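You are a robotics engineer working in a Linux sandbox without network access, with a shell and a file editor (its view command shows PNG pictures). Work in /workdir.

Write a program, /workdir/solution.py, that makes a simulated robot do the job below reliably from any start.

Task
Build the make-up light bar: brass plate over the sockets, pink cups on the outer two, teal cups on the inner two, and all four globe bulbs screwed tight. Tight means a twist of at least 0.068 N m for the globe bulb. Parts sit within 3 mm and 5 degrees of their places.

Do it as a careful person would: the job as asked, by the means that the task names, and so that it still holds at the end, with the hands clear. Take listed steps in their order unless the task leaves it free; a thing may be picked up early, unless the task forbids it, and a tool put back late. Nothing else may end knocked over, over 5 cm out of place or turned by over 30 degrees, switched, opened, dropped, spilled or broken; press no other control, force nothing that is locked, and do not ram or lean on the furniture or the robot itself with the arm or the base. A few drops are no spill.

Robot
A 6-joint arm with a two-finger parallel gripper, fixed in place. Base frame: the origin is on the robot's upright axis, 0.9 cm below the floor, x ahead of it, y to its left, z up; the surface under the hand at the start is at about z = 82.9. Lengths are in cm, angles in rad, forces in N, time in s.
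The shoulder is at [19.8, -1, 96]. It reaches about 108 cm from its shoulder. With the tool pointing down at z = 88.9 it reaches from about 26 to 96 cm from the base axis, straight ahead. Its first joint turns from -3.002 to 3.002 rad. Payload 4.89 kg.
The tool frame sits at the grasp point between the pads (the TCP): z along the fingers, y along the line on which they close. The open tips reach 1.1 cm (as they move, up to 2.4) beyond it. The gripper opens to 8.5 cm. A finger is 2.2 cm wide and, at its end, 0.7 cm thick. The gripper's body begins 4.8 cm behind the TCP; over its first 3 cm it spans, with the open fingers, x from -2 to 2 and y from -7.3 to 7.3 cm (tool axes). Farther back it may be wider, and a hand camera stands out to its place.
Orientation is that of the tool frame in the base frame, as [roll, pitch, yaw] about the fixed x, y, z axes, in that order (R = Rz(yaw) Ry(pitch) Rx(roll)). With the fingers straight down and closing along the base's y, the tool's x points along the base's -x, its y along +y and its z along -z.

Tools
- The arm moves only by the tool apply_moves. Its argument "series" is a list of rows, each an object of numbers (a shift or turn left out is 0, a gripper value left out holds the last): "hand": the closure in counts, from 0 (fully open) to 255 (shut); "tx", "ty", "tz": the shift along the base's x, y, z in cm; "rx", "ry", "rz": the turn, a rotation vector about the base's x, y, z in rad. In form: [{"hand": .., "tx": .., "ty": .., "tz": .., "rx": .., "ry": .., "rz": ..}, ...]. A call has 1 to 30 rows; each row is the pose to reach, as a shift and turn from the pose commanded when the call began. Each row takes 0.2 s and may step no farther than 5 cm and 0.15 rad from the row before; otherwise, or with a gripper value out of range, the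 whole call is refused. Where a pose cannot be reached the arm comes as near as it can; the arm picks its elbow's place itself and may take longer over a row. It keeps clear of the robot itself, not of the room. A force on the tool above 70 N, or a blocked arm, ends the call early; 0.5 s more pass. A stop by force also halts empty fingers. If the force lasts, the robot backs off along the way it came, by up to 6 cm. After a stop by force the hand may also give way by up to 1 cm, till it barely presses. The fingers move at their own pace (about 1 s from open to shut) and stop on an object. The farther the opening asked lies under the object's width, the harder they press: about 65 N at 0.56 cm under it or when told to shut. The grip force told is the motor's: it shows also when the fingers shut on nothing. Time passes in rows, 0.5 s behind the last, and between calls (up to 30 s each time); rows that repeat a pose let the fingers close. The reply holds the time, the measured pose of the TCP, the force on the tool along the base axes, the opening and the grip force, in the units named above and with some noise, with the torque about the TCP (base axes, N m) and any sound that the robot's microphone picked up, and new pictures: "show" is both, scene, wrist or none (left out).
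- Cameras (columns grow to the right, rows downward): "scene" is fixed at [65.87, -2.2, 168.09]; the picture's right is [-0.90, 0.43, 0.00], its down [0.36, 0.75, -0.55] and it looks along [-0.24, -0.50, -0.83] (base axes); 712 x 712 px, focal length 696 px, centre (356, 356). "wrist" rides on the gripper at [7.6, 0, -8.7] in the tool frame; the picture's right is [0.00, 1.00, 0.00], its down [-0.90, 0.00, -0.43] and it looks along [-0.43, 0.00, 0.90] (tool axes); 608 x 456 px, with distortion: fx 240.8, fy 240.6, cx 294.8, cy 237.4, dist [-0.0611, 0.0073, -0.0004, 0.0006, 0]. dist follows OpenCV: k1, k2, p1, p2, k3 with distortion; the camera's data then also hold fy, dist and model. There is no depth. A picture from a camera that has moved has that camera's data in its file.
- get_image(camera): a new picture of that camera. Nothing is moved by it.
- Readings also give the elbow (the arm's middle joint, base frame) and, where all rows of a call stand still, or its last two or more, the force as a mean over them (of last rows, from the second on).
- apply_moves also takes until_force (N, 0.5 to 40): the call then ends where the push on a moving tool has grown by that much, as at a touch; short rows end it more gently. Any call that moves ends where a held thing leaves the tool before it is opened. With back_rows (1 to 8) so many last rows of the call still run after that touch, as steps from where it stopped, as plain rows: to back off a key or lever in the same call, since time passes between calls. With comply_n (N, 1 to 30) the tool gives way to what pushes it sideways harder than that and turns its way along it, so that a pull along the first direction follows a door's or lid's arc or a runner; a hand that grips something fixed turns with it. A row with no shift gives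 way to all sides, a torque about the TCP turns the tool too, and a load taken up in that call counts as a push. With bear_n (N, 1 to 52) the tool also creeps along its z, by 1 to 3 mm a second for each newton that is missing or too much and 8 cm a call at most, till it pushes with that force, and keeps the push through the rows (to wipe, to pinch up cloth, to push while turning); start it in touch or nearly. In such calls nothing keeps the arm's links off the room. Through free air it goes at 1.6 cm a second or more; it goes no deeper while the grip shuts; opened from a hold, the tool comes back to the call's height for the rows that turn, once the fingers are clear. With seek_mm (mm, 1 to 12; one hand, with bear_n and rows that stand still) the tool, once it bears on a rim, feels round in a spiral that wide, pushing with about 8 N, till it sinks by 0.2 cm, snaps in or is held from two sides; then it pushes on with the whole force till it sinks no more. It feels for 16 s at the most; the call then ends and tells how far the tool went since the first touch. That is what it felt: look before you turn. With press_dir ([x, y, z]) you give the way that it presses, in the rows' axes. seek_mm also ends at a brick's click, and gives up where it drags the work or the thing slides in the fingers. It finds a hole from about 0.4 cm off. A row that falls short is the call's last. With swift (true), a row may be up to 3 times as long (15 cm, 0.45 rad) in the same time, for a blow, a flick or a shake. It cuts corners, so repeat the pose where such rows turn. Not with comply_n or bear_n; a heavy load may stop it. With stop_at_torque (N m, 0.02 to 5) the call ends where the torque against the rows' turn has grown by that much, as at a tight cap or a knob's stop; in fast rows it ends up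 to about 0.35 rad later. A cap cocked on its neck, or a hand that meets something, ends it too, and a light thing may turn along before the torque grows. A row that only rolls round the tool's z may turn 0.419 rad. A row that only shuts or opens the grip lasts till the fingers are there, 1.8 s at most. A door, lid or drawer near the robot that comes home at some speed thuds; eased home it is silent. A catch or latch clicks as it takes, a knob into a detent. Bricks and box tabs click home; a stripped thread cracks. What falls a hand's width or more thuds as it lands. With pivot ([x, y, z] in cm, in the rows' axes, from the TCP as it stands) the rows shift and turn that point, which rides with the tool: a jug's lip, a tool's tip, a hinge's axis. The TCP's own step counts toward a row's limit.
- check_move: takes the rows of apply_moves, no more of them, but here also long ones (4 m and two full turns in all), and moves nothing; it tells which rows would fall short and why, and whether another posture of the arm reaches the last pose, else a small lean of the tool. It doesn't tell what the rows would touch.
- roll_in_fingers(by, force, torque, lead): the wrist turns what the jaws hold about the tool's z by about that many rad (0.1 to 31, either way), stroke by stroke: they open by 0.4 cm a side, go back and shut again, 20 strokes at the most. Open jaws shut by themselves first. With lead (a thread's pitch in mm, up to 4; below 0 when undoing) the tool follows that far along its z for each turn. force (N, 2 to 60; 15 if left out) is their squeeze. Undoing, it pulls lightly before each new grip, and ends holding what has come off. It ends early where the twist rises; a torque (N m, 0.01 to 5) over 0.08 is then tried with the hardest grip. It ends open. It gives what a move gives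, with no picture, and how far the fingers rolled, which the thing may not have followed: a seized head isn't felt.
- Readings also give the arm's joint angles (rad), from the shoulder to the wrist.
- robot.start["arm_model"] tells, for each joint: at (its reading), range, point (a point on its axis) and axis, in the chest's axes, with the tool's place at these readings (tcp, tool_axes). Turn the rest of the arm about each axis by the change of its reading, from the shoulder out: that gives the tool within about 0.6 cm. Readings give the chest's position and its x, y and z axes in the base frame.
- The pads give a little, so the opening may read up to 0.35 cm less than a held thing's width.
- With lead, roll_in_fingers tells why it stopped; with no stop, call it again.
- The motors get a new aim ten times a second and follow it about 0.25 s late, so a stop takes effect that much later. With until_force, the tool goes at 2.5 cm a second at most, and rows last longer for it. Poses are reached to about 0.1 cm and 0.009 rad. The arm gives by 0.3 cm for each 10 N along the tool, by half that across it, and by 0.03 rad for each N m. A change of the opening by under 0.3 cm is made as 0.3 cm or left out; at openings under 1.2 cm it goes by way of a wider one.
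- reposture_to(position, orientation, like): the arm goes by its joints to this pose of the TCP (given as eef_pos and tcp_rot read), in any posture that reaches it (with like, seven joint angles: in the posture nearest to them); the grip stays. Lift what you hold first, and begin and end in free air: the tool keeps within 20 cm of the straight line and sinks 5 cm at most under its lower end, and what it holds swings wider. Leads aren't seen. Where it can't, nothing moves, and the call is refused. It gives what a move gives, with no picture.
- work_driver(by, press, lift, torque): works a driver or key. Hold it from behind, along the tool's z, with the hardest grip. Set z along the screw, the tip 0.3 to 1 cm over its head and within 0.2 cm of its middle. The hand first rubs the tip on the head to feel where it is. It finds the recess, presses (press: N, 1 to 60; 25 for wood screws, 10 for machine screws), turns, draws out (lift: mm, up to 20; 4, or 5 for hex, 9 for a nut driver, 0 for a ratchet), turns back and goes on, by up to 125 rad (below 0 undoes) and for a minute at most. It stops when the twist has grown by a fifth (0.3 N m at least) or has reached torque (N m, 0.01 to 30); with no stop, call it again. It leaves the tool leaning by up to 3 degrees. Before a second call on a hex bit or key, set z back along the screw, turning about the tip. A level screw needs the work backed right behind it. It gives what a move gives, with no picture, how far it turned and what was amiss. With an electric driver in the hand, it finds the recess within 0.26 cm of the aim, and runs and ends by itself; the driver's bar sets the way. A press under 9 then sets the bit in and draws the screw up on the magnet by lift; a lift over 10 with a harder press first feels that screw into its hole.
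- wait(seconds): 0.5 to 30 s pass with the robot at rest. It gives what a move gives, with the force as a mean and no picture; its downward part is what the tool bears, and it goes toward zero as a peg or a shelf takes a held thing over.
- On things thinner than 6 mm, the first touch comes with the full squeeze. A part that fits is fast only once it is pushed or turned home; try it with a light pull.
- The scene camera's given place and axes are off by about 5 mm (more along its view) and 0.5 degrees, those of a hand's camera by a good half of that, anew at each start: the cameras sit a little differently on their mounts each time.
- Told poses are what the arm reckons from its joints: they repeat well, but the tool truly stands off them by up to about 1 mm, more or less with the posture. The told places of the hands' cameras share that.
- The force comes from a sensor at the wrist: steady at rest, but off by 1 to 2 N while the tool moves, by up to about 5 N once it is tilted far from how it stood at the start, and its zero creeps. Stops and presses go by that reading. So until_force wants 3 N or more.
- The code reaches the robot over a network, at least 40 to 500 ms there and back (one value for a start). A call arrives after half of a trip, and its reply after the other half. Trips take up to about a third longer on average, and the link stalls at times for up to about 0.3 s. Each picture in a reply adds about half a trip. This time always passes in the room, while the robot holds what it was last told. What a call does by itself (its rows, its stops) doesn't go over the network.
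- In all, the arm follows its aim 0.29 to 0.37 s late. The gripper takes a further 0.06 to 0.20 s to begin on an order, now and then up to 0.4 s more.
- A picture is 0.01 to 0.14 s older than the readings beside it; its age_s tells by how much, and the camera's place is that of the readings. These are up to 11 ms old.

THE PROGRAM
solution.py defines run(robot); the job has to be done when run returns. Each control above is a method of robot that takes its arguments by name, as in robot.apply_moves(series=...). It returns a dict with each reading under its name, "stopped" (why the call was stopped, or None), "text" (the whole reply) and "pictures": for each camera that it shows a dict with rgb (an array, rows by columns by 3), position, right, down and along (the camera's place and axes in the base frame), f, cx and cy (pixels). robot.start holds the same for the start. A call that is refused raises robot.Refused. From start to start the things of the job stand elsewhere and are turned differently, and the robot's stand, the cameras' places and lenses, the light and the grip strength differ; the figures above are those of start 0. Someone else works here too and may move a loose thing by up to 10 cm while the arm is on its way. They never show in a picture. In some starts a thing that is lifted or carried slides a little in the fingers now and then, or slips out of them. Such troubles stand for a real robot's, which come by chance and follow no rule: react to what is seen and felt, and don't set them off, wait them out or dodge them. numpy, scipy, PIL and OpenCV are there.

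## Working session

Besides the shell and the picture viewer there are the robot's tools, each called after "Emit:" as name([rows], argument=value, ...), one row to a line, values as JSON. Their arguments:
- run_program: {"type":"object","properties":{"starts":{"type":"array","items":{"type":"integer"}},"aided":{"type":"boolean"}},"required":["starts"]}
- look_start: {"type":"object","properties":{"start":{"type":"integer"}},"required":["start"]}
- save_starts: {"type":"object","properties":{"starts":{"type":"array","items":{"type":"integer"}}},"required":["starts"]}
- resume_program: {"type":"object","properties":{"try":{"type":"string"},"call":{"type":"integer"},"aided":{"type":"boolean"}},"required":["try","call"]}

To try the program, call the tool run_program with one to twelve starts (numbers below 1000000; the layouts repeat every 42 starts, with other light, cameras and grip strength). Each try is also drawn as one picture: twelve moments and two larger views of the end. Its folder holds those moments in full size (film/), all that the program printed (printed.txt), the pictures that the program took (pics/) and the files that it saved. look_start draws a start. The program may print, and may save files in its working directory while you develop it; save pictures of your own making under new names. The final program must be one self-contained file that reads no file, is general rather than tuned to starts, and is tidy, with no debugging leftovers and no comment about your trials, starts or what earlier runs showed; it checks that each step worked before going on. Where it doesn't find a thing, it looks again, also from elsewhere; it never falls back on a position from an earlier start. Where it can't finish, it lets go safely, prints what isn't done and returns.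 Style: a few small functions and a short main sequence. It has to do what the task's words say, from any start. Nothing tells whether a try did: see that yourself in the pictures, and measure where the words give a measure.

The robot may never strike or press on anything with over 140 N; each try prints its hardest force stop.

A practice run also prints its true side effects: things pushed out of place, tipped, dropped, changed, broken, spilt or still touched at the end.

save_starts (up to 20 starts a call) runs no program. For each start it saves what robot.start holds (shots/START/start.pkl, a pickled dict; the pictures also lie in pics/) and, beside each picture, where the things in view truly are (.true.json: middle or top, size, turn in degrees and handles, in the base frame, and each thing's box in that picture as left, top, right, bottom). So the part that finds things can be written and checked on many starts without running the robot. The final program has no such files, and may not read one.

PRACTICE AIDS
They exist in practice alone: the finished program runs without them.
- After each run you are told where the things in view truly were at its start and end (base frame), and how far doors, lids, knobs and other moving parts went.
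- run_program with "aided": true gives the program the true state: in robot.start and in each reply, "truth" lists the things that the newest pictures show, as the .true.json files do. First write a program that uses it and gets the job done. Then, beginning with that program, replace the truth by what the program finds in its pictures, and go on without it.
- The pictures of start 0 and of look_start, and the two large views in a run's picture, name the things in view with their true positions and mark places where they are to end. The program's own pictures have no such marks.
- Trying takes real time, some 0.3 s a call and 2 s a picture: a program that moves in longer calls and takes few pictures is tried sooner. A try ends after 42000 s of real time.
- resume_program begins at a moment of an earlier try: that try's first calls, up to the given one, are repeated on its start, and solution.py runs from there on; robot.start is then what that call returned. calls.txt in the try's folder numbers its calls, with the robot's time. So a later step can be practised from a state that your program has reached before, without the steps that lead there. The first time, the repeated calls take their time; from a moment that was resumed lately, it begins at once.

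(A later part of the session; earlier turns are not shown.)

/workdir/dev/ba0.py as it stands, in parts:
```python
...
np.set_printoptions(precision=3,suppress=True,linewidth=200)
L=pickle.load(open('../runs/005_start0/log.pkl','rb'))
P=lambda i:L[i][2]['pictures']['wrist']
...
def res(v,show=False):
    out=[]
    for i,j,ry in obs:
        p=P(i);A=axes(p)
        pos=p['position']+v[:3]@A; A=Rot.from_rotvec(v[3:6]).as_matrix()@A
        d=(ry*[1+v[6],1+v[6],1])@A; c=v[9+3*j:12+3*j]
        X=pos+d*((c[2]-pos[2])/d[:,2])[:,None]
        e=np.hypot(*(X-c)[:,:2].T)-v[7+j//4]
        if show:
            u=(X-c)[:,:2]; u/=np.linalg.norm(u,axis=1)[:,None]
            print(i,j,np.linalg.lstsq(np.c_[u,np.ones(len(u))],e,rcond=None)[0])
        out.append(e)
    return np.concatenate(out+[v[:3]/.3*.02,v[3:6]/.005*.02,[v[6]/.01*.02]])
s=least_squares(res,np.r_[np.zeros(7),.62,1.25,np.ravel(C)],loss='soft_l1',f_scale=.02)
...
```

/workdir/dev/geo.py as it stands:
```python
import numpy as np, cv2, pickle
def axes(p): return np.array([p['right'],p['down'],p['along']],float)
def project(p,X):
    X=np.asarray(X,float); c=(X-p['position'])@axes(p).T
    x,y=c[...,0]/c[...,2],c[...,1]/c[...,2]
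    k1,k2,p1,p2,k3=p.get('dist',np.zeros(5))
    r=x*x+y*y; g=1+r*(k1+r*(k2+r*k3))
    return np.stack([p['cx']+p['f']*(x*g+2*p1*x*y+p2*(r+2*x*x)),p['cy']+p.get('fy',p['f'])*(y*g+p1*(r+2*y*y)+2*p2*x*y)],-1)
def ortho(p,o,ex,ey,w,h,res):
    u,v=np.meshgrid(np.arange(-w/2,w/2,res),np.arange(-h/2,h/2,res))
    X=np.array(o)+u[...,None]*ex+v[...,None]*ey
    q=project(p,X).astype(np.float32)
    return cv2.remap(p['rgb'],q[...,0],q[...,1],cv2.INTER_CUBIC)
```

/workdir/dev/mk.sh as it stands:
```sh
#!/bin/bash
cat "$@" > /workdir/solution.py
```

Emit:
run_program(starts=[0], aided=true)

```text
start 0: the program ran to its end; ended at 68 s after 63 calls; force stops 0; side effects: none; picture: runs/008_start0/film.png
truly, at the start (base frame, cm): brass cover plate middle [40.6, -57.5, 84.9], turned -167.0 degrees; fluted socket cup middle [72.6, -32.1, 83.9], turned -151.0 degrees; fluted socket cup middle [71.9, -46.6, 85.1], turned -167.0 degrees; fluted socket cup middle [75.0, -59.5, 85.1], turned -167.0 degrees; fluted socket cup middle [73.4, -53.1, 85.1], turned -167.0 degrees; globe bulb middle [51.7, -64.3, 88.5], turned -167.0 degrees; globe bulb middle [43.9, -66.1, 88.5], turned -167.0 degrees; globe bulb middle [36.1, -68.0, 88.5], turned -167.0 degrees; globe bulb middle [28.3, -69.8, 88.5], turned -167.0 degrees; curling wand switch middle [11.4, -63.4, 87.4], turned to -0.0 degrees (shut 0.0, open 50.0); curling wand middle [1.7, -66.2, 84.8], turned -167.0 degrees; light bar base middle [38.5, -48.7, 86.4], turned -167.0 degrees; rechargeable cell middle [13.7, -73.7, 83.8], turned -147.0 degrees; lavender oil bottle pump middle [-4.0, -78.7, 98.6], slid to -0.0 (shut 0.0, open 1.4); roller drawer middle [14.0, -43.2, 70.8], slid to 0.0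 (shut 0.0, open 24.0); lavender oil bottle middle [-3.9, -79.3, 89.6], turned -167.0 degrees
truly, at the end (base frame, cm): brass cover plate middle [40.6, -57.5, 84.9], turned -167.0 degrees; fluted socket cup middle [72.6, -32.1, 83.9], turned -151.0 degrees; fluted socket cup middle [71.9, -46.6, 85.1], turned -167.0 degrees; fluted socket cup middle [75.0, -59.5, 85.1], turned -167.0 degrees; fluted socket cup middle [73.4, -53.1, 85.1], turned -167.0 degrees; globe bulb middle [51.7, -64.3, 88.5], turned -167.0 degrees; globe bulb middle [43.9, -66.1, 88.5], turned -167.0 degrees; globe bulb middle [36.1, -68.0, 88.5], turned -167.0 degrees; globe bulb middle [28.3, -69.8, 88.5], turned -167.0 degrees; light bar base middle [38.5, -48.7, 86.4], turned -167.0 degrees; light bar work board middle [50.0, -55.2, 84.6], turned -167.0 degrees; curling wand switch middle [11.4, -63.4, 87.4], turned to -0.0 degrees (shut 0.0, open 50.0); nail lamp button middle [42.4, -83.8, 93.8], slid to -0.0 (shut 0.0, open 0.3); wax heat dial middle [65.5, -66.2, 86.9], turned to 0.0 degrees (shut 0.0, open 140.0); nail lamp middle [47.3, -80.5, 88.2], turned -167.0 degrees; rechargeable cell middle [13.7, -73.7, 83.8], turned -147.0 degrees
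truly, parts that move: curling wand switch turns from 0 (shut) to 50 (open) degrees: -0 at the start, -0 to -0 on the way, -0 at the end; lavender oil bottle pump slides from 0 (shut) to 14 (open) mm: -0 at the start, -0 to -0 on the way, -0 at the end; roller drawer slides from 0 (shut) to 240 (open) mm: 0 at the start, 0 to 0 on the way, 0 at the end; nail lamp button slides from 0 (shut) to 3 (open) mm: -0 at the start, -0 to -0 on the way, -0 at the end; wax heat dial turns from 0 (shut) to 140 (open) degrees: 0 at the start, 0 to 0 on the way, 0 at the end
-0.007  0.018  0.002] meas-cmd [0.037 0.016 0.017] [ 0.103 -0.436 -0.037] meas [ 36.19 -47.57 102.57] [3.121, -0.002, -2.918]
[ 0.136  0.851 -0.858 -0.025 -0.029  0.02 ] meas-cmd [0.051 0.035 0.045] [-0.127  0.358 -0.348] meas [ 36.34 -46.7  101.74] [-3.131, 0.012, -2.901]
[ 0.556  0.74   0.957  0.018 -0.002  0.017] meas-cmd [ 0.005 -0.005  0.048] [-0.277 -0.125 -0.205] meas [ 36.85 -46.   102.7 ] [3.138, 0.023, -2.883]
[-0.763  0.28  -0.713  0.027  0.001 -0.005] meas-cmd [0.058 0.035 0.071] [-0.111 -0.026  0.376] meas [ 36.14 -45.68 102.01] [3.11, 0.028, -2.883]
[-0.471  0.548 -0.088  0.004 -0.029  0.007] meas-cmd [-0.011  0.027 -0.011] [-0.141 -0.141 -0.351] meas [ 35.6  -45.14 101.84] [3.114, 0.058, -2.883]
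[ 0.224  0.234  0.887  0.011 -0.008 -0.004] meas-cmd [0.045 0.023 0.061] [-0.158  0.16   0.082] meas [ 35.88 -44.91 102.8 ] [3.105, 0.066, -2.883]
[ 0.395 -0.88   0.334  0.01  -0.017 -0.022] meas-cmd [ 0.05  -0.008  0.008] [-0.138 -0.208 -0.356] meas [ 36.28 -45.82 103.08] [3.1, 0.089, -2.91]
[-0.369 -0.273  0.14  -0.004  0.029 -0.024] meas-cmd [0.079 0.015 0.007] [-0.11   0.171 -0.335] meas [ 35.94 -46.07 103.22] [3.096, 0.056, -2.934]
[-0.582 -0.677  0.306 -0.015 -0.002 -0.015] meas-cmd [ 0.021 -0.008 -0.029] [ 0.14  -0.085  0.424] meas [ 35.3  -46.77 103.49] [3.109, 0.058, -2.941]
[-0.682 -0.779  0.313 -0.022 -0.018 -0.008] meas-cmd [0.003 0.001 0.049] [-0.103  0.04  -0.36 ] meas [ 34.6  -47.54 103.88] [3.136, 0.07, -2.955]
[ 0.642 -0.806  0.676 -0.024  0.029 -0.002] meas-cmd [0.041 0.027 0.033] [ 0.092  0.215 -0.261] meas [ 35.28 -48.32 104.54] [-3.131, 0.036, -2.955]
[ 2.861  0.629  0.479 -0.092 -0.043 -0.076] meas-cmd [0.051 0.028 0.034] [0.267 0.411 0.245] meas [ 38.15 -47.69 105.02] [-3.035, 0.063, -3.021]
[-1.223 -2.288 -0.364 -0.017 -0.087  0.038] meas-cmd [ 0.024 -0.034 -0.002] [-0.462 -0.002 -0.214] meas [ 36.9  -50.04 104.62] [-2.998, 0.15, -2.983]
[ 0.4   -1.408  0.046 -0.081  0.015  0.086] meas-cmd [-0.016 -0.007  0.002] [-0.036 -0.106 -0.379] meas [ 37.26 -51.42 104.67] [-2.925, 0.12, -2.889]
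[-1.089  1.004 -0.736  0.043 -0.042 -0.063] meas-cmd [ 0.053 -0.021  0.068] [ 0.111 -0.521  0.047] meas [ 36.24 -50.43 104.  ] [-2.959, 0.175, -2.953]
[ 0.519 -2.879  0.658 -0.099  0.036 -0.046] meas-cmd [-0.006 -0.002  0.05 ] [0.145 0.091 0.142] meas [ 36.7  -53.29 104.64] [-2.868, 0.117, -2.985]
[ 1.411  2.773 -0.502  0.015  0.018  0.014] meas-cmd [ 0.022 -0.005  0.053] [ 0.031  0.102 -0.418] meas [ 38.14 -50.52 104.14] [-2.885, 0.101, -2.978]
```

```bash
cd /workdir; cat $(ls -d runs/* | tail -1)/printed.txt
```

```text
[ 20.    0.  -12.    0.    0.    0.2] meas-cmd [ 0.05  0.04 -0.04] [ 0.04  -0.196 -0.2  ] meas [ 36.11 -48.76 101.38] [-3.14, 0.004, -2.942]
[0.03 0.   0.   0.   0.   0.  ] meas-cmd [-0.02  0.04 -0.02] [ 0.116  0.024 -0.2  ] meas [ 36.07 -48.76 101.4 ] [3.142, 0.002, -2.942]
[0.03 0.   0.   0.   0.   0.  ] meas-cmd [-0.06  0.04 -0.02] [ 0.116  0.024 -0.2  ] meas [ 36.06 -48.76 101.4 ] [3.142, 0.002, -2.942]
[0.03 0.   0.   0.   0.   0.  ] meas-cmd [ 0.01  0.   -0.01] [ 0.116  0.024 -0.2  ] meas [ 36.16 -48.8  101.41] [3.142, 0.002, -2.942]
[0.03 0.   0.   0.   0.   0.  ] meas-cmd [-0.02  0.   -0.01] [ 0.116  0.024 -0.2  ] meas [ 36.16 -48.8  101.41] [3.142, 0.002, -2.942]
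[0.03 0.   0.   0.   0.   0.  ] meas-cmd [-0.05  0.   -0.01] [ 0.116  0.024 -0.2  ] meas [ 36.16 -48.8  101.41] [3.142, 0.002, -2.942]
[0.03 0.   0.   0.   0.   0.  ] meas-cmd [ 0.02 -0.03 -0.01] [ 0.116  0.024 -0.2  ] meas [ 36.26 -48.83 101.41] [3.142, 0.002, -2.942]
[0.03 0.   0.   0.   0.   0.  ] meas-cmd [-0.01 -0.03 -0.01] [ 0.116  0.024 -0.2  ] meas [ 36.26 -48.83 101.41] [3.142, 0.002, -2.942]
[0.03 0.   0.   0.   0.   0.  ] meas-cmd [-0.02  0.06 -0.02] [ 0.116  0.024 -0.2  ] meas [ 36.28 -48.74 101.4 ] [3.142, 0.002, -2.942]
[0.03 0.   0.   0.   0.   0.  ] meas-cmd [-0.05  0.05 -0.01] [ 0.116  0.024 -0.2  ] meas [ 36.28 -48.75 101.41] [3.142, 0.002, -2.942]
[0.03 0.   0.   0.   0.   0.  ] meas-cmd [0.02 0.01 0.01] [ 0.116  0.024 -0.2  ] meas [ 36.38 -48.79 101.43] [3.142, 0.002, -2.942]
[0.03 0.   0.   0.   0.   0.  ] meas-cmd [-0.02  0.01  0.01] [ 0.116  0.024 -0.2  ] meas [ 36.37 -48.79 101.43] [3.142, 0.002, -2.942]
[0.03 0.   0.   0.   0.   0.  ] meas-cmd [-0.05  0.01  0.01] [ 0.116  0.024 -0.2  ] meas [ 36.37 -48.79 101.43] [3.142, 0.002, -2.942]
[-0.03  0.    0.    0.    0.    0.  ] meas-cmd [-0.02  0.01  0.01] [ 0.116  0.024 -0.2  ] meas [ 36.37 -48.79 101.43] [3.142, 0.002, -2.942]
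[-0.03  0.    0.    0.    0.    0.  ] meas-cmd [0.01 0.01 0.01] [ 0.116  0.024 -0.2  ] meas [ 36.37 -48.79 101.43] [3.142, 0.002, -2.942]
[-0.03  0.    0.    0.    0.    0.  ] meas-cmd [0.04 0.01 0.01] [ 0.116  0.024 -0.2  ] meas [ 36.37 -48.79 101.43] [3.142, 0.002, -2.942]
[-0.03  0.    0.    0.    0.    0.  ] meas-cmd [0.07 0.01 0.01] [ 0.116  0.024 -0.2  ] meas [ 36.37 -48.79 101.43] [3.142, 0.002, -2.942]
[-0.03  0.    0.    0.    0.    0.  ] meas-cmd [0.01 0.06 0.  ] [ 0.116  0.024 -0.2  ] meas [ 36.28 -48.74 101.42] [3.142, 0.002, -2.942]
[-0.03  0.    0.    0.    0.    0.  ] meas-cmd [-0.02 -0.04 -0.01] [ 0.116  0.024 -0.2  ] meas [ 36.22 -48.84 101.41] [3.142, 0.002, -2.942]
[-0.03  0.    0.    0.    0.    0.  ] meas-cmd [ 0.01 -0.04 -0.01] [ 0.116  0.024 -0.2  ] meas [ 36.22 -48.84 101.41] [3.142, 0.002, -2.942]
[-0.03  0.    0.    0.    0.    0.  ] meas-cmd [-0.03  0.    0.01] [ 0.116  0.024 -0.2  ] meas [ 36.15 -48.8  101.43] [3.142, 0.002, -2.942]
[0.    0.    0.    0.    0.    0.003] meas-cmd [-0.01  0.    0.  ] [ 0.116  0.024 -0.5  ] meas [ 36.17 -48.8  101.42] [3.142, 0.002, -2.942]
[0.    0.    0.    0.    0.    0.003] meas-cmd [-0.01  0.    0.  ] [0.116 0.024 0.   ] meas [ 36.17 -48.8  101.42] [3.142, 0.002, -2.934]
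[0.    0.    0.    0.    0.    0.003] meas-cmd [-0.01  0.    0.  ] [ 0.116  0.025 -0.3  ] meas [ 36.17 -48.8  101.42] [3.142, 0.002, -2.934]
[0.    0.    0.    0.    0.    0.003] meas-cmd [-0.01  0.    0.  ] [ 0.116  0.025 -0.6  ] meas [ 36.17 -48.8  101.42] [3.142, 0.002, -2.934]
[0.    0.    0.    0.    0.    0.003] meas-cmd [-0.01  0.01  0.  ] [0.213 0.047 0.   ] meas [ 36.17 -48.79 101.42] [3.141, 0.002, -2.925]
[0.    0.    0.    0.    0.    0.003] meas-cmd [-0.01  0.01  0.01] [ 0.213  0.047 -0.3  ] meas [ 36.17 -48.79 101.43] [3.141, 0.002, -2.925]
[0.    0.    0.    0.    0.    0.003] meas-cmd [-0.01  0.01  0.  ] [ 0.213  0.048 -0.6  ] meas [ 36.17 -48.79 101.42] [3.141, 0.002, -2.925]
[0.    0.    0.    0.    0.    0.003] meas-cmd [-0.01  0.01  0.01] [0.097 0.022 0.   ] meas [ 36.17 -48.79 101.43] [-3.141, 0.002, -2.916]
[0.    0.    0.    0.    0.    0.003] meas-cmd [-0.01  0.01  0.01] [ 0.097  0.023 -0.3  ] meas [ 36.17 -48.79 101.43] [-3.141, 0.002, -2.916]
[0.    0.    0.    0.    0.    0.003] meas-cmd [-0.    0.01  0.01] [0.097 0.023 0.2  ] meas [ 36.18 -48.79 101.43] [-3.141, 0.002, -2.908]
[ 0.     0.     0.     0.     0.    -0.003] meas-cmd [-0.01  0.01  0.01] [ 0.213  0.049 -0.4  ] meas [ 36.17 -48.79 101.43] [3.141, 0.002, -2.917]
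[ 0.     0.     0.     0.     0.    -0.003] meas-cmd [-0.    0.01  0.01] [ 0.213  0.049 -0.1  ] meas [ 36.18 -48.79 101.43] [3.141, 0.002, -2.917]
[ 0.     0.     0.     0.     0.    -0.003] meas-cmd [-0.    0.01  0.01] [0.213 0.048 0.2  ] meas [ 36.18 -48.79 101.43] [3.141, 0.002, -2.917]
[ 0.     0.     0.     0.     0.    -0.003] meas-cmd [-0.    0.01  0.01] [ 0.195  0.043 -0.3  ] meas [ 36.18 -48.79 101.43] [-3.142, 0.002, -2.925]
[ 0.     0.     0.     0.     0.    -0.003] meas-cmd [-0.    0.01  0.01] [0.195 0.043 0.   ] meas [ 36.18 -48.79 101.43] [-3.142, 0.002, -2.925]
[ 0.     0.     0.     0.     0.    -0.003] meas-cmd [-0.    0.01  0.01] [0.195 0.043 0.3  ] meas [ 36.18 -48.79 101.43] [-3.142, 0.002, -2.925]
[0.    0.    0.    0.003 0.    0.   ] meas-cmd [-0.    0.01  0.01] [-0.105  0.042  0.3  ] meas [ 36.18 -48.79 101.43] [-3.142, 0.002, -2.925]
[0.    0.    0.    0.003 0.    0.   ] meas-cmd [-0.    0.01  0.01] [-0.405  0.042  0.301] meas [ 36.18 -48.79 101.43] [-3.142, 0.002, -2.925]
[0.    0.    0.    0.003 0.    0.   ] meas-cmd [-0.    0.01  0.01] [-0.705  0.041  0.301] meas [ 36.18 -48.79 101.43] [-3.142, 0.002, -2.925]
[0.    0.    0.    0.003 0.    0.   ] meas-cmd [-0.    0.    0.02] [-0.272 -0.413  0.302] meas [ 36.18 -48.8  101.44] [3.135, 0.008, -2.925]
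[0.    0.    0.    0.003 0.    0.   ] meas-cmd [-0.    0.    0.01] [-0.212  0.279  0.305] meas [ 36.18 -48.8  101.43] [3.13, 0.002, -2.925]
[0.    0.    0.    0.003 0.    0.   ] meas-cmd [-0.    0.    0.01] [-0.512  0.279  0.305] meas [ 36.18 -48.8  101.43] [3.13, 0.002, -2.925]
[0.    0.    0.    0.003 0.    0.   ] meas-cmd [-0.    0.    0.01] [ 0.076 -0.04   0.309] meas [ 36.18 -48.8  101.43] [3.122, 0.007, -2.925]
[0.    0.    0.    0.003 0.    0.   ] meas-cmd [-0.   -0.01  0.02] [-0.224 -0.04   0.309] meas [ 36.18 -48.81 101.44] [3.122, 0.007, -2.925]
[ 0.098  0.43   0.206  0.003 -0.005  0.009] meas-cmd [ 0.002 -0.01   0.004] [0.059 0.233 0.138] meas [ 36.28 -48.38 101.63] [3.117, 0.01, -2.918]
[-0.125  0.784  0.927 -0.007  0.018  0.002] meas-cmd [0.037 0.016 0.017] [ 0.103 -0.436 -0.037] meas [ 36.19 -47.57 102.57] [3.121, -0.002, -2.918]
[ 0.136  0.851 -0.858 -0.025 -0.029  0.02 ] meas-cmd [0.051 0.035 0.045] [-0.127  0.358 -0.348] meas [ 36.34 -46.7  101.74] [-3.131, 0.012, -2.901]
[ 0.556  0.74   0.957  0.018 -0.002  0.017] meas-cmd [ 0.005 -0.005  0.048] [-0.277 -0.125 -0.205] meas [ 36.85 -46.   102.7 ] [3.138, 0.023, -2.883]
[-0.763  0.28  -0.713  0.027  0.001 -0.005] meas-cmd [0.058 0.035 0.071] [-0.111 -0.026  0.376] meas [ 36.14 -45.68 102.01] [3.11, 0.028, -2.883]
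[-0.471  0.548 -0.088  0.004 -0.029  0.007] meas-cmd [-0.011  0.027 -0.011] [-0.141 -0.141 -0.351] meas [ 35.6  -45.14 101.84] [3.114, 0.058, -2.883]
[ 0.224  0.234  0.887  0.011 -0.008 -0.004] meas-cmd [0.045 0.023 0.061] [-0.158  0.16   0.082] meas [ 35.88 -44.91 102.8 ] [3.105, 0.066, -2.883]
[ 0.395 -0.88   0.334  0.01  -0.017 -0.022] meas-cmd [ 0.05  -0.008  0.008] [-0.138 -0.208 -0.356] meas [ 36.28 -45.82 103.08] [3.1, 0.089, -2.91]
[-0.369 -0.273  0.14  -0.004  0.029 -0.024] meas-cmd [0.079 0.015 0.007] [-0.11   0.171 -0.335] meas [ 35.94 -46.07 103.22] [3.096, 0.056, -2.934]
[-0.582 -0.677  0.306 -0.015 -0.002 -0.015] meas-cmd [ 0.021 -0.008 -0.029] [ 0.14  -0.085  0.424] meas [ 35.3  -46.77 103.49] [3.109, 0.058, -2.941]
[-0.682 -0.779  0.313 -0.022 -0.018 -0.008] meas-cmd [0.003 0.001 0.049] [-0.103  0.04  -0.36 ] meas [ 34.6  -47.54 103.88] [3.136, 0.07, -2.955]
[ 0.642 -0.806  0.676 -0.024  0.029 -0.002] meas-cmd [0.041 0.027 0.033] [ 0.092  0.215 -0.261] meas [ 35.28 -48.32 104.54] [-3.131, 0.036, -2.955]
[ 2.861  0.629  0.479 -0.092 -0.043 -0.076] meas-cmd [0.051 0.028 0.034] [0.267 0.411 0.245] meas [ 38.15 -47.69 105.02] [-3.035, 0.063, -3.021]
[-1.223 -2.288 -0.364 -0.017 -0.087  0.038] meas-cmd [ 0.024 -0.034 -0.002] [-0.462 -0.002 -0.214] meas [ 36.9  -50.04 104.62] [-2.998, 0.15, -2.983]
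[ 0.4   -1.408  0.046 -0.081  0.015  0.086] meas-cmd [-0.016 -0.007  0.002] [-0.036 -0.106 -0.379] meas [ 37.26 -51.42 104.67] [-2.925, 0.12, -2.889]
[-1.089  1.004 -0.736  0.043 -0.042 -0.063] meas-cmd [ 0.053 -0.021  0.068] [ 0.111 -0.521  0.047] meas [ 36.24 -50.43 104.  ] [-2.959, 0.175, -2.953]
[ 0.519 -2.879  0.658 -0.099  0.036 -0.046] meas-cmd [-0.006 -0.002  0.05 ] [0.145 0.091 0.142] meas [ 36.7  -53.29 104.64] [-2.868, 0.117, -2.985]
[ 1.411  2.773 -0.502  0.015  0.018  0.014] meas-cmd [ 0.022 -0.005  0.053] [ 0.031  0.102 -0.418] meas [ 38.14 -50.52 104.14] [-2.885, 0.101, -2.978]
```

```bash
cd /workdir/dev; sed -e "s#005_start0#007_start0#" -e "s#^P=lambda.*#PP=[l[2]['pictures']['wrist'] for l in L if l[0]=='get_image']; P=lambda i:PP[i-1]#" -e "s#v\[6\]/.01\*.02#v[6]/.01*20#" ba0.py > ba1.py; python3 ba1.py
```

```text
1 0 [ 0.137 -0.217  0.   ] 0.645 0.01 48 35
1 1 [-0.012 -0.234  0.   ] 0.647 0.007 48 14
1 2 [-0.16  -0.255  0.   ] 0.644 0.005 48 14
1 3 [-0.29  -0.269  0.   ] 0.645 0.01 48 35
1 4 [0.112 0.025 0.   ] 1.198 0.015 41 35
1 5 [-0.048 -0.03   0.   ] 1.201 0.011 48 23
1 6 [-0.226 -0.079  0.   ] 1.209 0.009 48 23
1 7 [-0.374 -0.1    0.   ] 1.209 0.011 48 35
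2 0 [ 0.385 -0.009  0.   ] 0.639 0.006 48 16
2 1 [ 0.224 -0.05   0.   ] 0.64 0.009 48 10
2 2 [ 0.082 -0.075  0.   ] 0.651 0.015 48 33
2 4 [0.341 0.189 0.   ] 1.212 0.012 48 26
2 5 [0.169 0.129 0.   ] 1.213 0.008 48 25
2 6 [0.011 0.092 0.   ] 1.21 0.01 48 35
3 1 [-0.06  -0.241  0.   ] 0.649 0.01 48 30
3 2 [-0.174 -0.261  0.   ] 0.657 0.012 47 30
3 5 [-0.108 -0.039  0.   ] 1.193 0.016 48 44
3 6 [-0.232 -0.088  0.   ] 1.205 0.013 46 44
4 0 [ 0.061 -0.115  0.   ] 0.646 0.008 48 33
4 1 [-0.079 -0.142  0.   ] 0.644 0.012 48 13
4 2 [-0.231 -0.153  0.   ] 0.641 0.01 47 13
4 3 [-0.376 -0.194  0.   ] 0.641 0.011 48 33
4 4 [0.031 0.099 0.   ] 1.2 0.018 45 33
4 5 [-0.125  0.063  0.   ] 1.201 0.011 43 20
4 6 [-0.299  0.008  0.   ] 1.213 0.015 48 20
4 7 [-0.466 -0.01   0.   ] 1.215 0.009 48 33
5 0 [0.43  0.036 0.   ] 0.628 0.008 48 35
5 1 [0.244 0.001 0.   ] 0.636 0.008 48 16
5 2 [ 0.057 -0.029  0.   ] 0.638 0.01 48 7
5 4 [0.387 0.26  0.   ] 1.198 0.015 41 36
5 5 [0.204 0.221 0.   ] 1.205 0.011 48 25
5 6 [0.024 0.154 0.   ] 1.212 0.011 48 22
6 0 [0.253 0.28  0.   ] 0.634 0.022 42 30
6 1 [0.103 0.246 0.   ] 0.633 0.011 48 23
6 2 [-0.048  0.242  0.   ] 0.631 0.009 47 34
6 4 [0.201 0.473 0.   ] 1.217 0.008 48 19
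6 5 [0.055 0.434 0.   ] 1.219 0.011 48 5
6 6 [-0.108  0.397  0.   ] 1.213 0.007 48 25
6 7 [-0.262  0.374  0.   ] 1.215 0.008 48 41
7 1 [ 0.184 -0.014  0.   ] 0.647 0.005 48 15
7 5 [0.123 0.236 0.   ] 1.211 0.008 48 33
[ 0.126 -0.099 -0.475] [-0.039 -0.225  0.448] [-0.     0.653  1.233]
[[ 26.113 -51.602  88.572]
 [ 34.362 -49.609  88.558]
 [ 42.618 -47.616  88.577]
 [ 50.922 -45.617  88.563]
 [ 28.208 -60.331  85.534]
 [ 36.478 -58.343  85.555]
 [ 44.737 -56.37   85.565]
 [ 53.001 -54.368  85.6  ]]
[ 8.487  8.493  8.542 27.232  8.505  8.491  8.503]
0.021354944778938463
1 0 [ 0.006 -0.019  0.003]
1 1 [ 0.007 -0.011  0.004]
1 2 [ 0.014 -0.007  0.001]
1 3 [-0.005  0.003  0.004]
1 4 [ 0.005  0.002 -0.007]
1 5 [ 0.01  -0.007 -0.009]
1 6 [ 0.001 -0.001 -0.   ]
1 7 [-0.005  0.005 -0.003]
2 0 [ 0.004  0.001 -0.004]
2 1 [-0.    -0.013 -0.003]
2 2 [-0.002 -0.019  0.007]
2 4 [ 0.013 -0.021  0.004]
2 5 [ 0.001 -0.033  0.003]
2 6 [ 0.    -0.016 -0.002]
3 1 [ 0.003 -0.004  0.005]
3 2 [-0.012  0.009  0.009]
3 5 [-0.023 -0.    -0.019]
3 6 [-0.021  0.017 -0.011]
4 0 [-0.013  0.002  0.004]
4 1 [-0.    -0.003  0.003]
4 2 [0.011 0.011 0.   ]
4 3 [ 0.007 -0.002  0.   ]
4 4 [-0.012  0.003 -0.009]
4 5 [-0.004  0.003 -0.006]
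4 6 [ 0.009 -0.01   0.006]
4 7 [ 0.009 -0.009  0.006]
5 0 [ 0.004  0.022 -0.013]
5 1 [-0.008  0.01  -0.007]
5 2 [-0.023  0.004 -0.004]
5 4 [-0.009  0.023 -0.01 ]
5 5 [-0.008  0.028 -0.004]
5 6 [-0.016  0.012  0.004]
6 0 [ 0.006 -0.001 -0.009]
6 1 [ 0.01  -0.006 -0.007]
6 2 [ 0.003  0.003 -0.013]
6 4 [-0.008 -0.003  0.009]
6 5 [ 0.013 -0.001  0.011]
6 6 [0.018 0.01  0.004]
6 7 [-0.004  0.002  0.004]
7 1 [-0.009  0.028  0.01 ]
7 5 [-0.001  0.01   0.012]
```

```bash
cd /workdir; cat > dev/base.py <<'E'
import numpy as np, cv2, pickle, time
from scipy.spatial.transform import Rotation as Rot
np.set_printoptions(precision=3,suppress=True,linewidth=200)
def down(yaw):
    c,s=np.cos(yaw),np.sin(yaw)
    return np.array([[c,s,0],[s,-c,0],[0,0,-1.]])
def rotof(r): return Rot.from_euler('xyz',r['tcp_rot']).as_matrix()
def counts(w): return float(np.clip(255*(1-w/8.51),0,255))
def tip(w): return 1.1+np.sqrt(5.7**2-(w/2-.51)**2)-4.3
class Arm:
    def __init__(s,robot):
        s.r=robot; s.last=robot.start; s.log=[]; s.sync()
    @property
    def p(s): return np.array(s.last['eef_pos'])
    @property
    def R(s): return rotof(s.last)
    def sync(s): s.cp,s.cR=s.p,s.R
    def call(s,name,**k):
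        r=getattr(s.r,name)(**k); s.log.append((name,k,r))
        if 'eef_pos' in r: s.last=r
        return r
    def go(s,p=None,R=None,w=None,step=4.,hold=0,rstep=0.14,**k):
        p=s.cp if p is None else np.array(p,float); R=s.cR if R is None else R
        d=p-s.cp; v=Rot.from_matrix(R@s.cR.T).as_rotvec()
        n=int(max(1,np.ceil(np.linalg.norm(d)/step),np.ceil(np.linalg.norm(v)/rstep)))
        if n+hold>30:
            s.go(s.cp+d/2,Rot.from_rotvec(v/2).as_matrix()@s.cR,w,step,0,rstep,**{a:b for a,b in k.items() if a!='show'})
            return s.go(p,R,w,step,hold,rstep,**k)
        rows=[]
        for i in list(range(1,n+1))+[n]*hold:
            r=dict(zip(('tx','ty','tz','rx','ry','rz'),map(float,np.r_[d,v]*i/n)))
            if w is not None: r['hand']=counts(w)
            rows.append(r)
        r=s.call('apply_moves',series=rows,**k)
        s.cp,s.cR=p,R
        if r['stopped'] or 'bear_n' in k or 'comply_n' in k: s.sync()
        return r
    def save(s,name='log.pkl'):
        pickle.dump([('start',{},s.r.start)]+s.log,open(name,'wb'))
KEYS=('clock','eef_pos','tcp_rot','contact_force','torque','width','gripper_force','stopped')
SKIP=('text','truth','pictures','joint angles','elbow','chest position','chest axes',"joints allow a turn about the tool's z of")
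def brief(r): return ' '.join(f"{k}={v}" for k,v in r.items() if k not in SKIP and v is not None)
def tr(r,name,near=None):
    T=[(t['centre'],t['yaw'],t['tilt'],t['foot_top_z']) for t in r.get('truth',[]) if name in t['name']]
    if near is not None and T: T=min(T,key=lambda t:np.linalg.norm(np.array(t[0])-near))
    return T
Z=np.array([0,0,1.])
c=np.array([40.606,-57.353,84.07]); ang=np.radians(13.55)
K=Rot.from_euler('z',ang).as_matrix()
W=lambda x,y,z: c+K@np.array([x,y,z])
S=np.array([[26.113,-51.602,88.57],[34.362,-49.609,88.57],[42.618,-47.616,88.57],[50.90,-45.617,88.57]])
E
cat > dev/e4.py <<'E'

def run(robot):
    a=Arm(robot)
    def say(t,r,n=None): print(len(a.log),t,brief(r),tr(r,n,a.p) if n else '')
    R=down(ang+np.pi)
    a.go(W(-2.8,0,14),R,6.9)
    say('down',a.go(W(-2.8,0,2.4),R,step=2,show='both'),'brass')
    say('grip',a.go(w=5.1,hold=3,show='wrist'),'brass')
    say('lift',a.go(W(-2.8,0,8),step=1,hold=4,show='both'),'brass')
    m=S.mean(0)+K@[-2.8,0,0]
    a.go([m[0],m[1],c[2]+8],step=2)
    say('over',a.go([m[0],m[1],c[2]+7.2],hold=3,show='both'),'brass')
    say('place',a.go([m[0],m[1],c[2]+2.6],step=.3,until_force=5,show='both'),'brass')
    say('open',a.go(w=6.9,hold=3),'brass')
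    say('up',a.go(a.cp+10*Z,show='both'),'brass')
    R=down(ang+np.pi/2)
    for src,j in ((np.array([72.6,-32.0,82.87]),0),(W(33,-3.3,0),3),(W(33,3.3,0),1),(W(33,-9.9,0),2)):
        a.go(src+10*Z,R,4.8)
        say('down',a.go(src+3.3*Z,step=2,show='wrist'),'cup')
        say('grip',a.go(w=2.9,hold=3,show='wrist'),'cup')
        say('lift',a.go([*src[:2],c[2]+10],step=1,hold=4,show='wrist'),'cup')
        a.go([*S[j,:2],c[2]+10])
        say('over',a.go([*S[j,:2],c[2]+8.3],show='wrist'),'cup')
        say('place',a.go([*S[j,:2],c[2]+5],step=.3,until_force=4,show='wrist'),'cup')
        a.go(w=4.8,hold=2)
        say('up',a.go([*S[j,:2],c[2]+10],show='wrist'),'cup')
    b=W(-14.8,-9.2,5.8)
    a.go([*a.cp[:2],c[2]+13])
    a.go(b+7*Z,R,6.3,show='wrist')
    say('down',a.go(b+.5*Z,step=2,show='wrist'),'bulb')
    say('grip',a.go(w=4.7,hold=3,show='wrist'),'bulb')
    say('lift',a.go(b+7*Z,step=1,hold=4,show='both'),'bulb')
    a.go([*S[0,:2],b[2]+7])
    say('over',a.go([*S[0,:2],c[2]+4.6+5.9+.4],show='both'),'bulb')
    say('insert',a.go([*S[0,:2],c[2]+8],step=.2,until_force=4,show='both'),'bulb')
    a.save()
E
dev/mk.sh dev/base.py dev/e4.py
```

```text
(no output)
```

Emit:
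run_program(starts=[0], aided=true)

```text
start 0: the program ran to its end; ended at 117 s after 53 calls; force stops 0; side effects: bar bulb3 is still touched; picture: runs/009_start0/film.png
truly, at the start (base frame, cm): brass cover plate middle [40.6, -57.5, 84.9], turned -167.0 degrees; fluted socket cup middle [72.6, -32.1, 83.9], turned -151.0 degrees; fluted socket cup middle [71.9, -46.6, 85.1], turned -167.0 degrees; fluted socket cup middle [75.0, -59.5, 85.1], turned -167.0 degrees; fluted socket cup middle [73.4, -53.1, 85.1], turned -167.0 degrees; globe bulb middle [51.7, -64.3, 88.5], turned -167.0 degrees; globe bulb middle [43.9, -66.1, 88.5], turned -167.0 degrees; globe bulb middle [36.1, -68.0, 88.5], turned -167.0 degrees; globe bulb middle [28.3, -69.8, 88.5], turned -167.0 degrees; curling wand switch middle [11.4, -63.4, 87.4], turned to -0.0 degrees (shut 0.0, open 50.0); curling wand middle [1.7, -66.2, 84.8], turned -167.0 degrees; light bar base middle [38.5, -48.7, 86.4], turned -167.0 degrees; rechargeable cell middle [13.7, -73.7, 83.8], turned -147.0 degrees; lavender oil bottle pump middle [-4.0, -78.7, 98.6], slid to -0.0 (shut 0.0, open 1.4); roller drawer middle [14.0, -43.2, 70.8], slid to 0.0 (shut 0.0, open 24.0); lavender oil bottle middle [-3.9, -79.3, 89.6], turned -167.0 degrees
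truly, at the end (base frame, cm): brass cover plate middle [38.5, -48.7, 85.9], turned -167.0 degrees; fluted socket cup middle [26.1, -51.7, 87.6], turned -151.0 degrees; fluted socket cup middle [34.4, -49.8, 87.6], turned -167.0 degrees; fluted socket cup middle [74.8, -59.6, 85.1], turned -166.0 degrees; fluted socket cup middle [51.0, -45.9, 87.6], turned -167.0 degrees; globe bulb middle [51.6, -64.3, 88.5], turned -167.0 degrees; globe bulb middle [43.9, -66.1, 88.5], turned -167.0 degrees; globe bulb middle [36.1, -68.0, 88.5], turned -167.0 degrees; globe bulb middle [26.1, -51.7, 91.7], turned -167.0 degrees; light bar base middle [38.5, -48.7, 86.4], turned -167.0 degrees; curling wand switch middle [11.4, -63.4, 87.4], turned to -0.0 degrees (shut 0.0, open 50.0); light bar work board middle [50.0, -55.2, 84.6], turned -167.0 degrees; curling wand middle [1.7, -66.2, 84.8], turned -167.0 degrees; roller drawer middle [14.0, -43.2, 70.8], slid to 0.0 (shut 0.0, open 24.0); nail lamp button middle [42.4, -83.8, 93.8], slid to -0.0 (shut 0.0, open 0.3); curling wand cord middle [25.6, -87.2, 87.8]
truly, parts that move: curling wand switch turns from 0 (shut) to 50 (open) degrees: -0 at the start, -0 to -0 on the way, -0 at the end; lavender oil bottle pump slides from 0 (shut) to 14 (open) mm: -0 at the start, -0 to -0 on the way, -0 at the end; roller drawer slides from 0 (shut) to 240 (open) mm: 0 at the start, 0 to 0 on the way, 0 at the end; nail lamp button slides from 0 (shut) to 3 (open) mm: -0 at the start, -0 to -0 on the way, -0 at the end; wax heat dial turns from 0 (shut) to 140 (open) degrees: 0 at the start, 0 to 0 on the way, 0 at the end; wide middle drawer slides from 0 (shut) to 240 (open) mm: 0 at the start, 0 to 0 on the way, 0 at the end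; hair dryer switch turns from 0 (shut) to 50 (open) degrees: -0 at the start, -0 to -0 on the way, -0 at the end; roller heater switch turns from 0 (shut) to 50 (open) degrees: -0 at the start, -0 to -0 on the way, -0 at the end
06, 0.01] width=2.96 gripper_force=0.0 ([74.8, -59.6, 85.1], -166.0, 0, [84.1, 86.1])
42 over clock=95.9 eef_pos=[41.25, -47.24, 92.31] tcp_rot=[3.142, 0.002, 1.805] contact_force=[-0.4, -0.4, 0.6] torque=[0.04, -0.07, 0.02] width=2.96 gripper_force=0.2 ([34.4, -49.8, 87.6], -167.0, 0, [86.6, 88.6])
43 place stopped=stopped in row 7: the force on the tool changed by as much as was asked; the commanded pose now lies on the row's line, as far along as the tool got clock=97.9 eef_pos=[41.28, -47.28, 91.03] tcp_rot=[3.142, 0.003, 1.805] contact_force=[0.4, -0.5, 0.5] torque=[0.02, 0.02, 0.01] width=2.96 gripper_force=0.4 stopped in row 7=the force on the tool changed by as much as was asked; the commanded pose now lies on the row's line, as far along as the tool got ([34.4, -49.8, 87.6], -167.0, 0, [86.6, 88.6])
45 up clock=100.7 eef_pos=[42.61, -47.58, 94.04] tcp_rot=[-3.14, 0.003, 1.805] contact_force=[-0.3, -0.6, -0.9] torque=[0.09, -0.04, 0.0] width=4.83 gripper_force=0.1 ([34.4, -49.8, 87.6], -167.0, 0, [86.6, 88.6])
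48 down clock=105.6 eef_pos=[28.34, -69.77, 90.35] tcp_rot=[3.138, -0.002, 1.815] contact_force=[0.0, -0.1, -0.2] torque=[-0.01, -0.01, 0.01] width=6.37 gripper_force=0.0 ([28.3, -69.8, 88.5], -167.0, 0, [84.5, 92.4])
49 grip clock=107.9 eef_pos=[28.34, -69.77, 90.35] tcp_rot=[3.138, -0.002, 1.815] contact_force=[-0.2, 0.3, 0.4] mean force=[-0.27, -0.13, 0.34] torque=[-0.05, -0.02, 0.02] width=4.96 gripper_force=16.5 ([28.3, -69.8, 88.5], -167.0, 0, [84.5, 92.4])
50 lift clock=110.9 eef_pos=[28.34, -69.73, 96.83] tcp_rot=[3.138, -0.002, 1.815] contact_force=[-0.6, -0.7, -0.8] mean force=[-0.17, -0.44, -0.74] torque=[0.1, -0.09, -0.01] width=4.96 gripper_force=15.4 ([28.4, -69.8, 95.0], -167.0, 0, [91.0, 98.9])
52 over clock=114.0 eef_pos=[26.08, -51.58, 94.97] tcp_rot=[3.138, -0.002, 1.815] contact_force=[-0.2, 0.2, 0.2] torque=[-0.03, -0.03, -0.01] width=4.96 gripper_force=16.4 ([26.1, -51.7, 93.1], -167.0, 0, [89.1, 97.0])
53 insert stopped=stopped in row 10: the force on the tool changed by as much as was asked; the commanded pose now lies on the row's line, as far along as the tool got clock=116.7 eef_pos=[26.09, -51.58, 93.57] tcp_rot=[3.136, -0.002, 1.815] contact_force=[-0.1, -0.1, 0.3] torque=[0.01, -0.02, 0.01] width=4.96 gripper_force=16.3 stopped in row 10=the force on the tool changed by as much as was asked; the commanded pose now lies on the row's line, as far along as the tool got ([26.1, -51.7, 91.7], -167.0, 0, [87.7, 95.6])
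```

```bash
cd /workdir; cat $(ls -d runs/* | tail -1)/printed.txt
```

```text
2 down clock=4.3 eef_pos=[37.88, -58.02, 86.46] tcp_rot=[3.14, 0.002, -2.904] contact_force=[0.2, -0.3, 0.4] torque=[0.03, 0.04, 0.01] width=6.91 gripper_force=0.0 ([40.6, -57.5, 84.9], -167.0, 0, [84.1, 85.6])
3 grip clock=6.7 eef_pos=[37.87, -58.02, 86.47] tcp_rot=[3.14, 0.002, -2.906] contact_force=[0.1, 0.5, 0.7] mean force=[0.28, -0.13, 0.48] torque=[0.0, 0.05, 0.02] width=5.6 gripper_force=50.0 ([40.6, -57.4, 84.9], -167.0, 0, [84.1, 85.6])
4 lift clock=9.5 eef_pos=[37.87, -57.99, 92.05] tcp_rot=[3.14, 0.0, -2.906] contact_force=[0.1, -0.2, -2.2] mean force=[0.08, -0.15, -2.11] torque=[0.0, 0.06, 0.0] width=5.6 gripper_force=49.9 ([40.5, -57.4, 90.5], -167.0, 0, [89.7, 91.2])
6 over clock=13.0 eef_pos=[35.83, -49.26, 91.25] tcp_rot=[3.14, 0.0, -2.906] contact_force=[0.0, -0.6, -1.6] mean force=[-0.11, -0.42, -1.76] torque=[0.07, 0.06, 0.03] width=5.6 gripper_force=50.3 ([38.5, -48.7, 89.7], -167.0, 0, [88.9, 90.4])
7 place stopped=stopped in row 16: the force on the tool changed by as much as was asked; the commanded pose now lies on the row's line, as far along as the tool got clock=17.0 eef_pos=[35.79, -49.27, 87.46] tcp_rot=[3.14, 0.002, -2.906] contact_force=[-0.1, -0.5, 0.5] torque=[0.05, -0.03, 0.01] width=5.6 gripper_force=50.0 stopped in row 16=the force on the tool changed by as much as was asked; the commanded pose now lies on the row's line, as far along as the tool got ([38.5, -48.7, 85.9], -167.0, 0, [85.1, 86.6])
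8 open clock=19.1 eef_pos=[35.79, -49.28, 87.46] tcp_rot=[3.14, 0.002, -2.906] contact_force=[-0.5, -0.1, -0.1] mean force=[-0.38, -0.17, 0.14] torque=[0.0, -0.06, 0.01] width=6.96 gripper_force=0.1 ([38.5, -48.7, 85.9], -167.0, 0, [85.1, 86.6])
9 up clock=20.5 eef_pos=[35.78, -49.27, 97.47] tcp_rot=[-3.141, 0.002, -2.906] contact_force=[-0.1, 0.2, -0.4] torque=[-0.04, -0.01, 0.0] width=6.96 gripper_force=0.0 ([38.5, -48.7, 85.9], -167.0, 0, [85.1, 86.6])
11 down clock=27.2 eef_pos=[72.55, -32.02, 86.22] tcp_rot=[-3.142, 0.0, 1.81] contact_force=[-0.1, -0.3, 0.3] torque=[0.04, -0.01, 0.02] width=4.83 gripper_force=0.0 ([72.6, -32.1, 83.9], -151.0, 0, [82.9, 84.9])
12 grip clock=29.2 eef_pos=[72.57, -31.94, 86.23] tcp_rot=[-3.142, 0.0, 1.81] contact_force=[-0.2, -0.3, 0.8] mean force=[-0.24, -0.1, 0.64] torque=[0.04, -0.02, 0.01] width=3.28 gripper_force=34.6 ([72.6, -32.1, 83.9], -151.0, 0, [82.9, 84.9])
13 lift clock=32.5 eef_pos=[72.6, -32.0, 94.08] tcp_rot=[-3.142, 0.0, 1.81] contact_force=[-0.2, -0.2, -0.6] mean force=[-0.16, -0.08, -0.74] torque=[0.01, -0.04, 0.0] width=3.28 gripper_force=34.9 ([72.6, -32.1, 91.8], -151.0, 0, [90.8, 92.8])
15 over clock=36.9 eef_pos=[26.07, -51.61, 92.36] tcp_rot=[-3.14, -0.003, 1.81] contact_force=[0.1, -0.1, -0.3] torque=[0.01, 0.02, 0.01] width=3.28 gripper_force=35.1 ([26.1, -51.8, 90.1], -151.0, 0, [89.1, 91.1])
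16 place stopped=stopped in row 10: the force on the tool changed by as much as was asked; the commanded pose now lies on the row's line, as far along as the tool got clock=39.7 eef_pos=[26.07, -51.59, 89.92] tcp_rot=[3.141, -0.003, 1.81] contact_force=[0.0, -0.5, 0.7] torque=[0.06, -0.01, 0.01] width=3.28 gripper_force=34.1 stopped in row 10=the force on the tool changed by as much as was asked; the commanded pose now lies on the row's line, as far along as the tool got ([26.1, -51.7, 87.6], -151.0, 0, [86.6, 88.6])
18 up clock=42.7 eef_pos=[26.08, -51.59, 94.1] tcp_rot=[3.141, -0.003, 1.81] contact_force=[0.1, -0.8, -0.4] torque=[0.09, 0.01, -0.01] width=4.8 gripper_force=0.0 ([26.1, -51.7, 87.6], -151.0, 0, [86.6, 88.6])
20 down clock=49.3 eef_pos=[73.49, -52.83, 87.4] tcp_rot=[3.14, 0.0, 1.801] contact_force=[-0.4, -0.2, 0.5] torque=[0.0, -0.04, 0.01] width=4.8 gripper_force=0.0 ([73.4, -53.1, 85.1], -167.0, 0, [84.1, 86.1])
21 grip clock=51.6 eef_pos=[73.48, -52.83, 87.41] tcp_rot=[3.14, 0.0, 1.801] contact_force=[-0.5, -0.1, 3.4] mean force=[-0.35, -0.08, 1.76] torque=[-0.03, -0.03, 0.01] width=3.39 gripper_force=38.4 ([73.5, -53.0, 85.1], -167.0, 0, [84.1, 86.1])
22 lift clock=54.6 eef_pos=[73.43, -52.79, 94.08] tcp_rot=[3.14, 0.0, 1.801] contact_force=[0.1, 0.0, -0.8] mean force=[-0.1, -0.15, -0.64] torque=[-0.01, 0.01, 0.01] width=3.39 gripper_force=39.3 ([73.5, -53.0, 91.8], -167.0, 0, [90.8, 92.8])
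24 over clock=57.6 eef_pos=[50.94, -45.62, 92.4] tcp_rot=[3.14, 0.0, 1.801] contact_force=[0.0, -0.5, 0.2] torque=[0.04, -0.01, 0.01] width=3.39 gripper_force=38.8 ([51.0, -45.9, 90.1], -167.0, 0, [89.1, 91.1])
25 place stopped=stopped in row 10: the force on the tool changed by as much as was asked; the commanded pose now lies on the row's line, as far along as the tool got clock=60.4 eef_pos=[50.93, -45.61, 89.92] tcp_rot=[3.14, 0.0, 1.801] contact_force=[-0.4, -0.7, 0.7] torque=[0.07, -0.05, 0.01] width=3.39 gripper_force=38.8 stopped in row 10=the force on the tool changed by as much as was asked; the commanded pose now lies on the row's line, as far along as the tool got ([51.0, -45.8, 87.6], -167.0, 0, [86.6, 88.6])
27 up clock=63.4 eef_pos=[50.9, -45.58, 94.04] tcp_rot=[3.14, 0.0, 1.803] contact_force=[-0.4, -0.5, -0.5] torque=[0.04, -0.05, 0.01] width=4.77 gripper_force=0.0 ([51.0, -45.8, 87.6], -167.0, 0, [86.6, 88.6])
29 down clock=67.1 eef_pos=[71.92, -46.47, 87.4] tcp_rot=[3.141, -0.002, 1.81] contact_force=[-0.4, -0.3, 0.0] torque=[0.03, -0.06, 0.01] width=4.77 gripper_force=0.2 ([71.9, -46.6, 85.1], -167.0, 0, [84.1, 86.1])
30 grip clock=69.3 eef_pos=[71.93, -46.47, 87.42] tcp_rot=[3.141, -0.002, 1.81] contact_force=[0.2, -1.0, 0.4] mean force=[-0.13, -0.74, 0.33] torque=[0.13, 0.0, 0.02] width=3.39 gripper_force=41.5 ([72.0, -46.6, 85.1], -167.0, 0, [84.1, 86.1])
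31 lift clock=72.4 eef_pos=[71.91, -46.44, 94.08] tcp_rot=[3.141, -0.002, 1.81] contact_force=[-0.5, 0.3, -1.0] mean force=[-0.23, 0.01, -0.64] torque=[-0.06, -0.07, 0.0] width=3.39 gripper_force=41.0 ([71.9, -46.6, 91.8], -167.0, 0, [90.8, 92.8])
33 over clock=76.2 eef_pos=[34.33, -49.64, 92.35] tcp_rot=[-3.138, 0.0, 1.81] contact_force=[-0.4, -0.6, -0.4] torque=[0.07, -0.05, 0.02] width=3.39 gripper_force=40.7 ([34.4, -49.8, 90.1], -167.0, 0, [89.1, 91.1])
34 place stopped=stopped in row 11: the force on the tool changed by as much as was asked; the commanded pose now lies on the row's line, as far along as the tool got clock=79.0 eef_pos=[34.35, -49.59, 89.91] tcp_rot=[-3.136, 0.002, 1.81] contact_force=[0.5, -0.3, 0.5] torque=[0.02, 0.05, 0.0] width=3.39 gripper_force=40.6 stopped in row 11=the force on the tool changed by as much as was asked; the commanded pose now lies on the row's line, as far along as the tool got ([34.4, -49.8, 87.6], -167.0, 0, [86.6, 88.6])
36 up clock=82.0 eef_pos=[34.34, -49.61, 94.12] tcp_rot=[-3.136, 0.003, 1.81] contact_force=[-0.3, -0.1, -0.9] torque=[-0.01, -0.04, 0.0] width=4.77 gripper_force=0.0 ([34.4, -49.8, 87.6], -167.0, 0, [86.6, 88.6])
38 down clock=86.9 eef_pos=[73.83, -58.77, 88.08] tcp_rot=[3.124, 0.007, 1.814] contact_force=[0.6, 4.7, 12.5] torque=[0.06, -0.41, 0.1] width=4.83 gripper_force=3.6 ([75.0, -59.5, 85.1], -167.0, 0, [84.1, 86.1])
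39 grip clock=88.9 eef_pos=[74.17, -58.73, 88.35] tcp_rot=[3.117, 0.012, 1.81] contact_force=[10.2, 3.8, 15.5] mean force=[8.61, 3.72, 14.79] torque=[0.05, -0.68, 0.09] width=3.04 gripper_force=7.3 ([74.8, -59.6, 85.1], -166.0, 0, [84.1, 86.1])
40 lift clock=92.0 eef_pos=[73.62, -58.89, 94.01] tcp_rot=[3.142, 0.003, 1.805] contact_force=[-0.4, -0.3, -0.3] mean force=[-0.38, -0.07, -0.23] torque=[0.04, -0.06, 0.01] width=2.96 gripper_force=0.0 ([74.8, -59.6, 85.1], -166.0, 0, [84.1, 86.1])
42 over clock=95.9 eef_pos=[41.25, -47.24, 92.31] tcp_rot=[3.142, 0.002, 1.805] contact_force=[-0.4, -0.4, 0.6] torque=[0.04, -0.07, 0.02] width=2.96 gripper_force=0.2 ([34.4, -49.8, 87.6], -167.0, 0, [86.6, 88.6])
43 place stopped=stopped in row 7: the force on the tool changed by as much as was asked; the commanded pose now lies on the row's line, as far along as the tool got clock=97.9 eef_pos=[41.28, -47.28, 91.03] tcp_rot=[3.142, 0.003, 1.805] contact_force=[0.4, -0.5, 0.5] torque=[0.02, 0.02, 0.01] width=2.96 gripper_force=0.4 stopped in row 7=the force on the tool changed by as much as was asked; the commanded pose now lies on the row's line, as far along as the tool got ([34.4, -49.8, 87.6], -167.0, 0, [86.6, 88.6])
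45 up clock=100.7 eef_pos=[42.61, -47.58, 94.04] tcp_rot=[-3.14, 0.003, 1.805] contact_force=[-0.3, -0.6, -0.9] torque=[0.09, -0.04, 0.0] width=4.83 gripper_force=0.1 ([34.4, -49.8, 87.6], -167.0, 0, [86.6, 88.6])
48 down clock=105.6 eef_pos=[28.34, -69.77, 90.35] tcp_rot=[3.138, -0.002, 1.815] contact_force=[0.0, -0.1, -0.2] torque=[-0.01, -0.01, 0.01] width=6.37 gripper_force=0.0 ([28.3, -69.8, 88.5], -167.0, 0, [84.5, 92.4])
49 grip clock=107.9 eef_pos=[28.34, -69.77, 90.35] tcp_rot=[3.138, -0.002, 1.815] contact_force=[-0.2, 0.3, 0.4] mean force=[-0.27, -0.13, 0.34] torque=[-0.05, -0.02, 0.02] width=4.96 gripper_force=16.5 ([28.3, -69.8, 88.5], -167.0, 0, [84.5, 92.4])
50 lift clock=110.9 eef_pos=[28.34, -69.73, 96.83] tcp_rot=[3.138, -0.002, 1.815] contact_force=[-0.6, -0.7, -0.8] mean force=[-0.17, -0.44, -0.74] torque=[0.1, -0.09, -0.01] width=4.96 gripper_force=15.4 ([28.4, -69.8, 95.0], -167.0, 0, [91.0, 98.9])
52 over clock=114.0 eef_pos=[26.08, -51.58, 94.97] tcp_rot=[3.138, -0.002, 1.815] contact_force=[-0.2, 0.2, 0.2] torque=[-0.03, -0.03, -0.01] width=4.96 gripper_force=16.4 ([26.1, -51.7, 93.1], -167.0, 0, [89.1, 97.0])
53 insert stopped=stopped in row 10: the force on the tool changed by as much as was asked; the commanded pose now lies on the row's line, as far along as the tool got clock=116.7 eef_pos=[26.09, -51.58, 93.57] tcp_rot=[3.136, -0.002, 1.815] contact_force=[-0.1, -0.1, 0.3] torque=[0.01, -0.02, 0.01] width=4.96 gripper_force=16.3 stopped in row 10=the force on the tool changed by as much as was asked; the commanded pose now lies on the row's line, as far along as the tool got ([26.1, -51.7, 91.7], -167.0, 0, [87.7, 95.6])
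```

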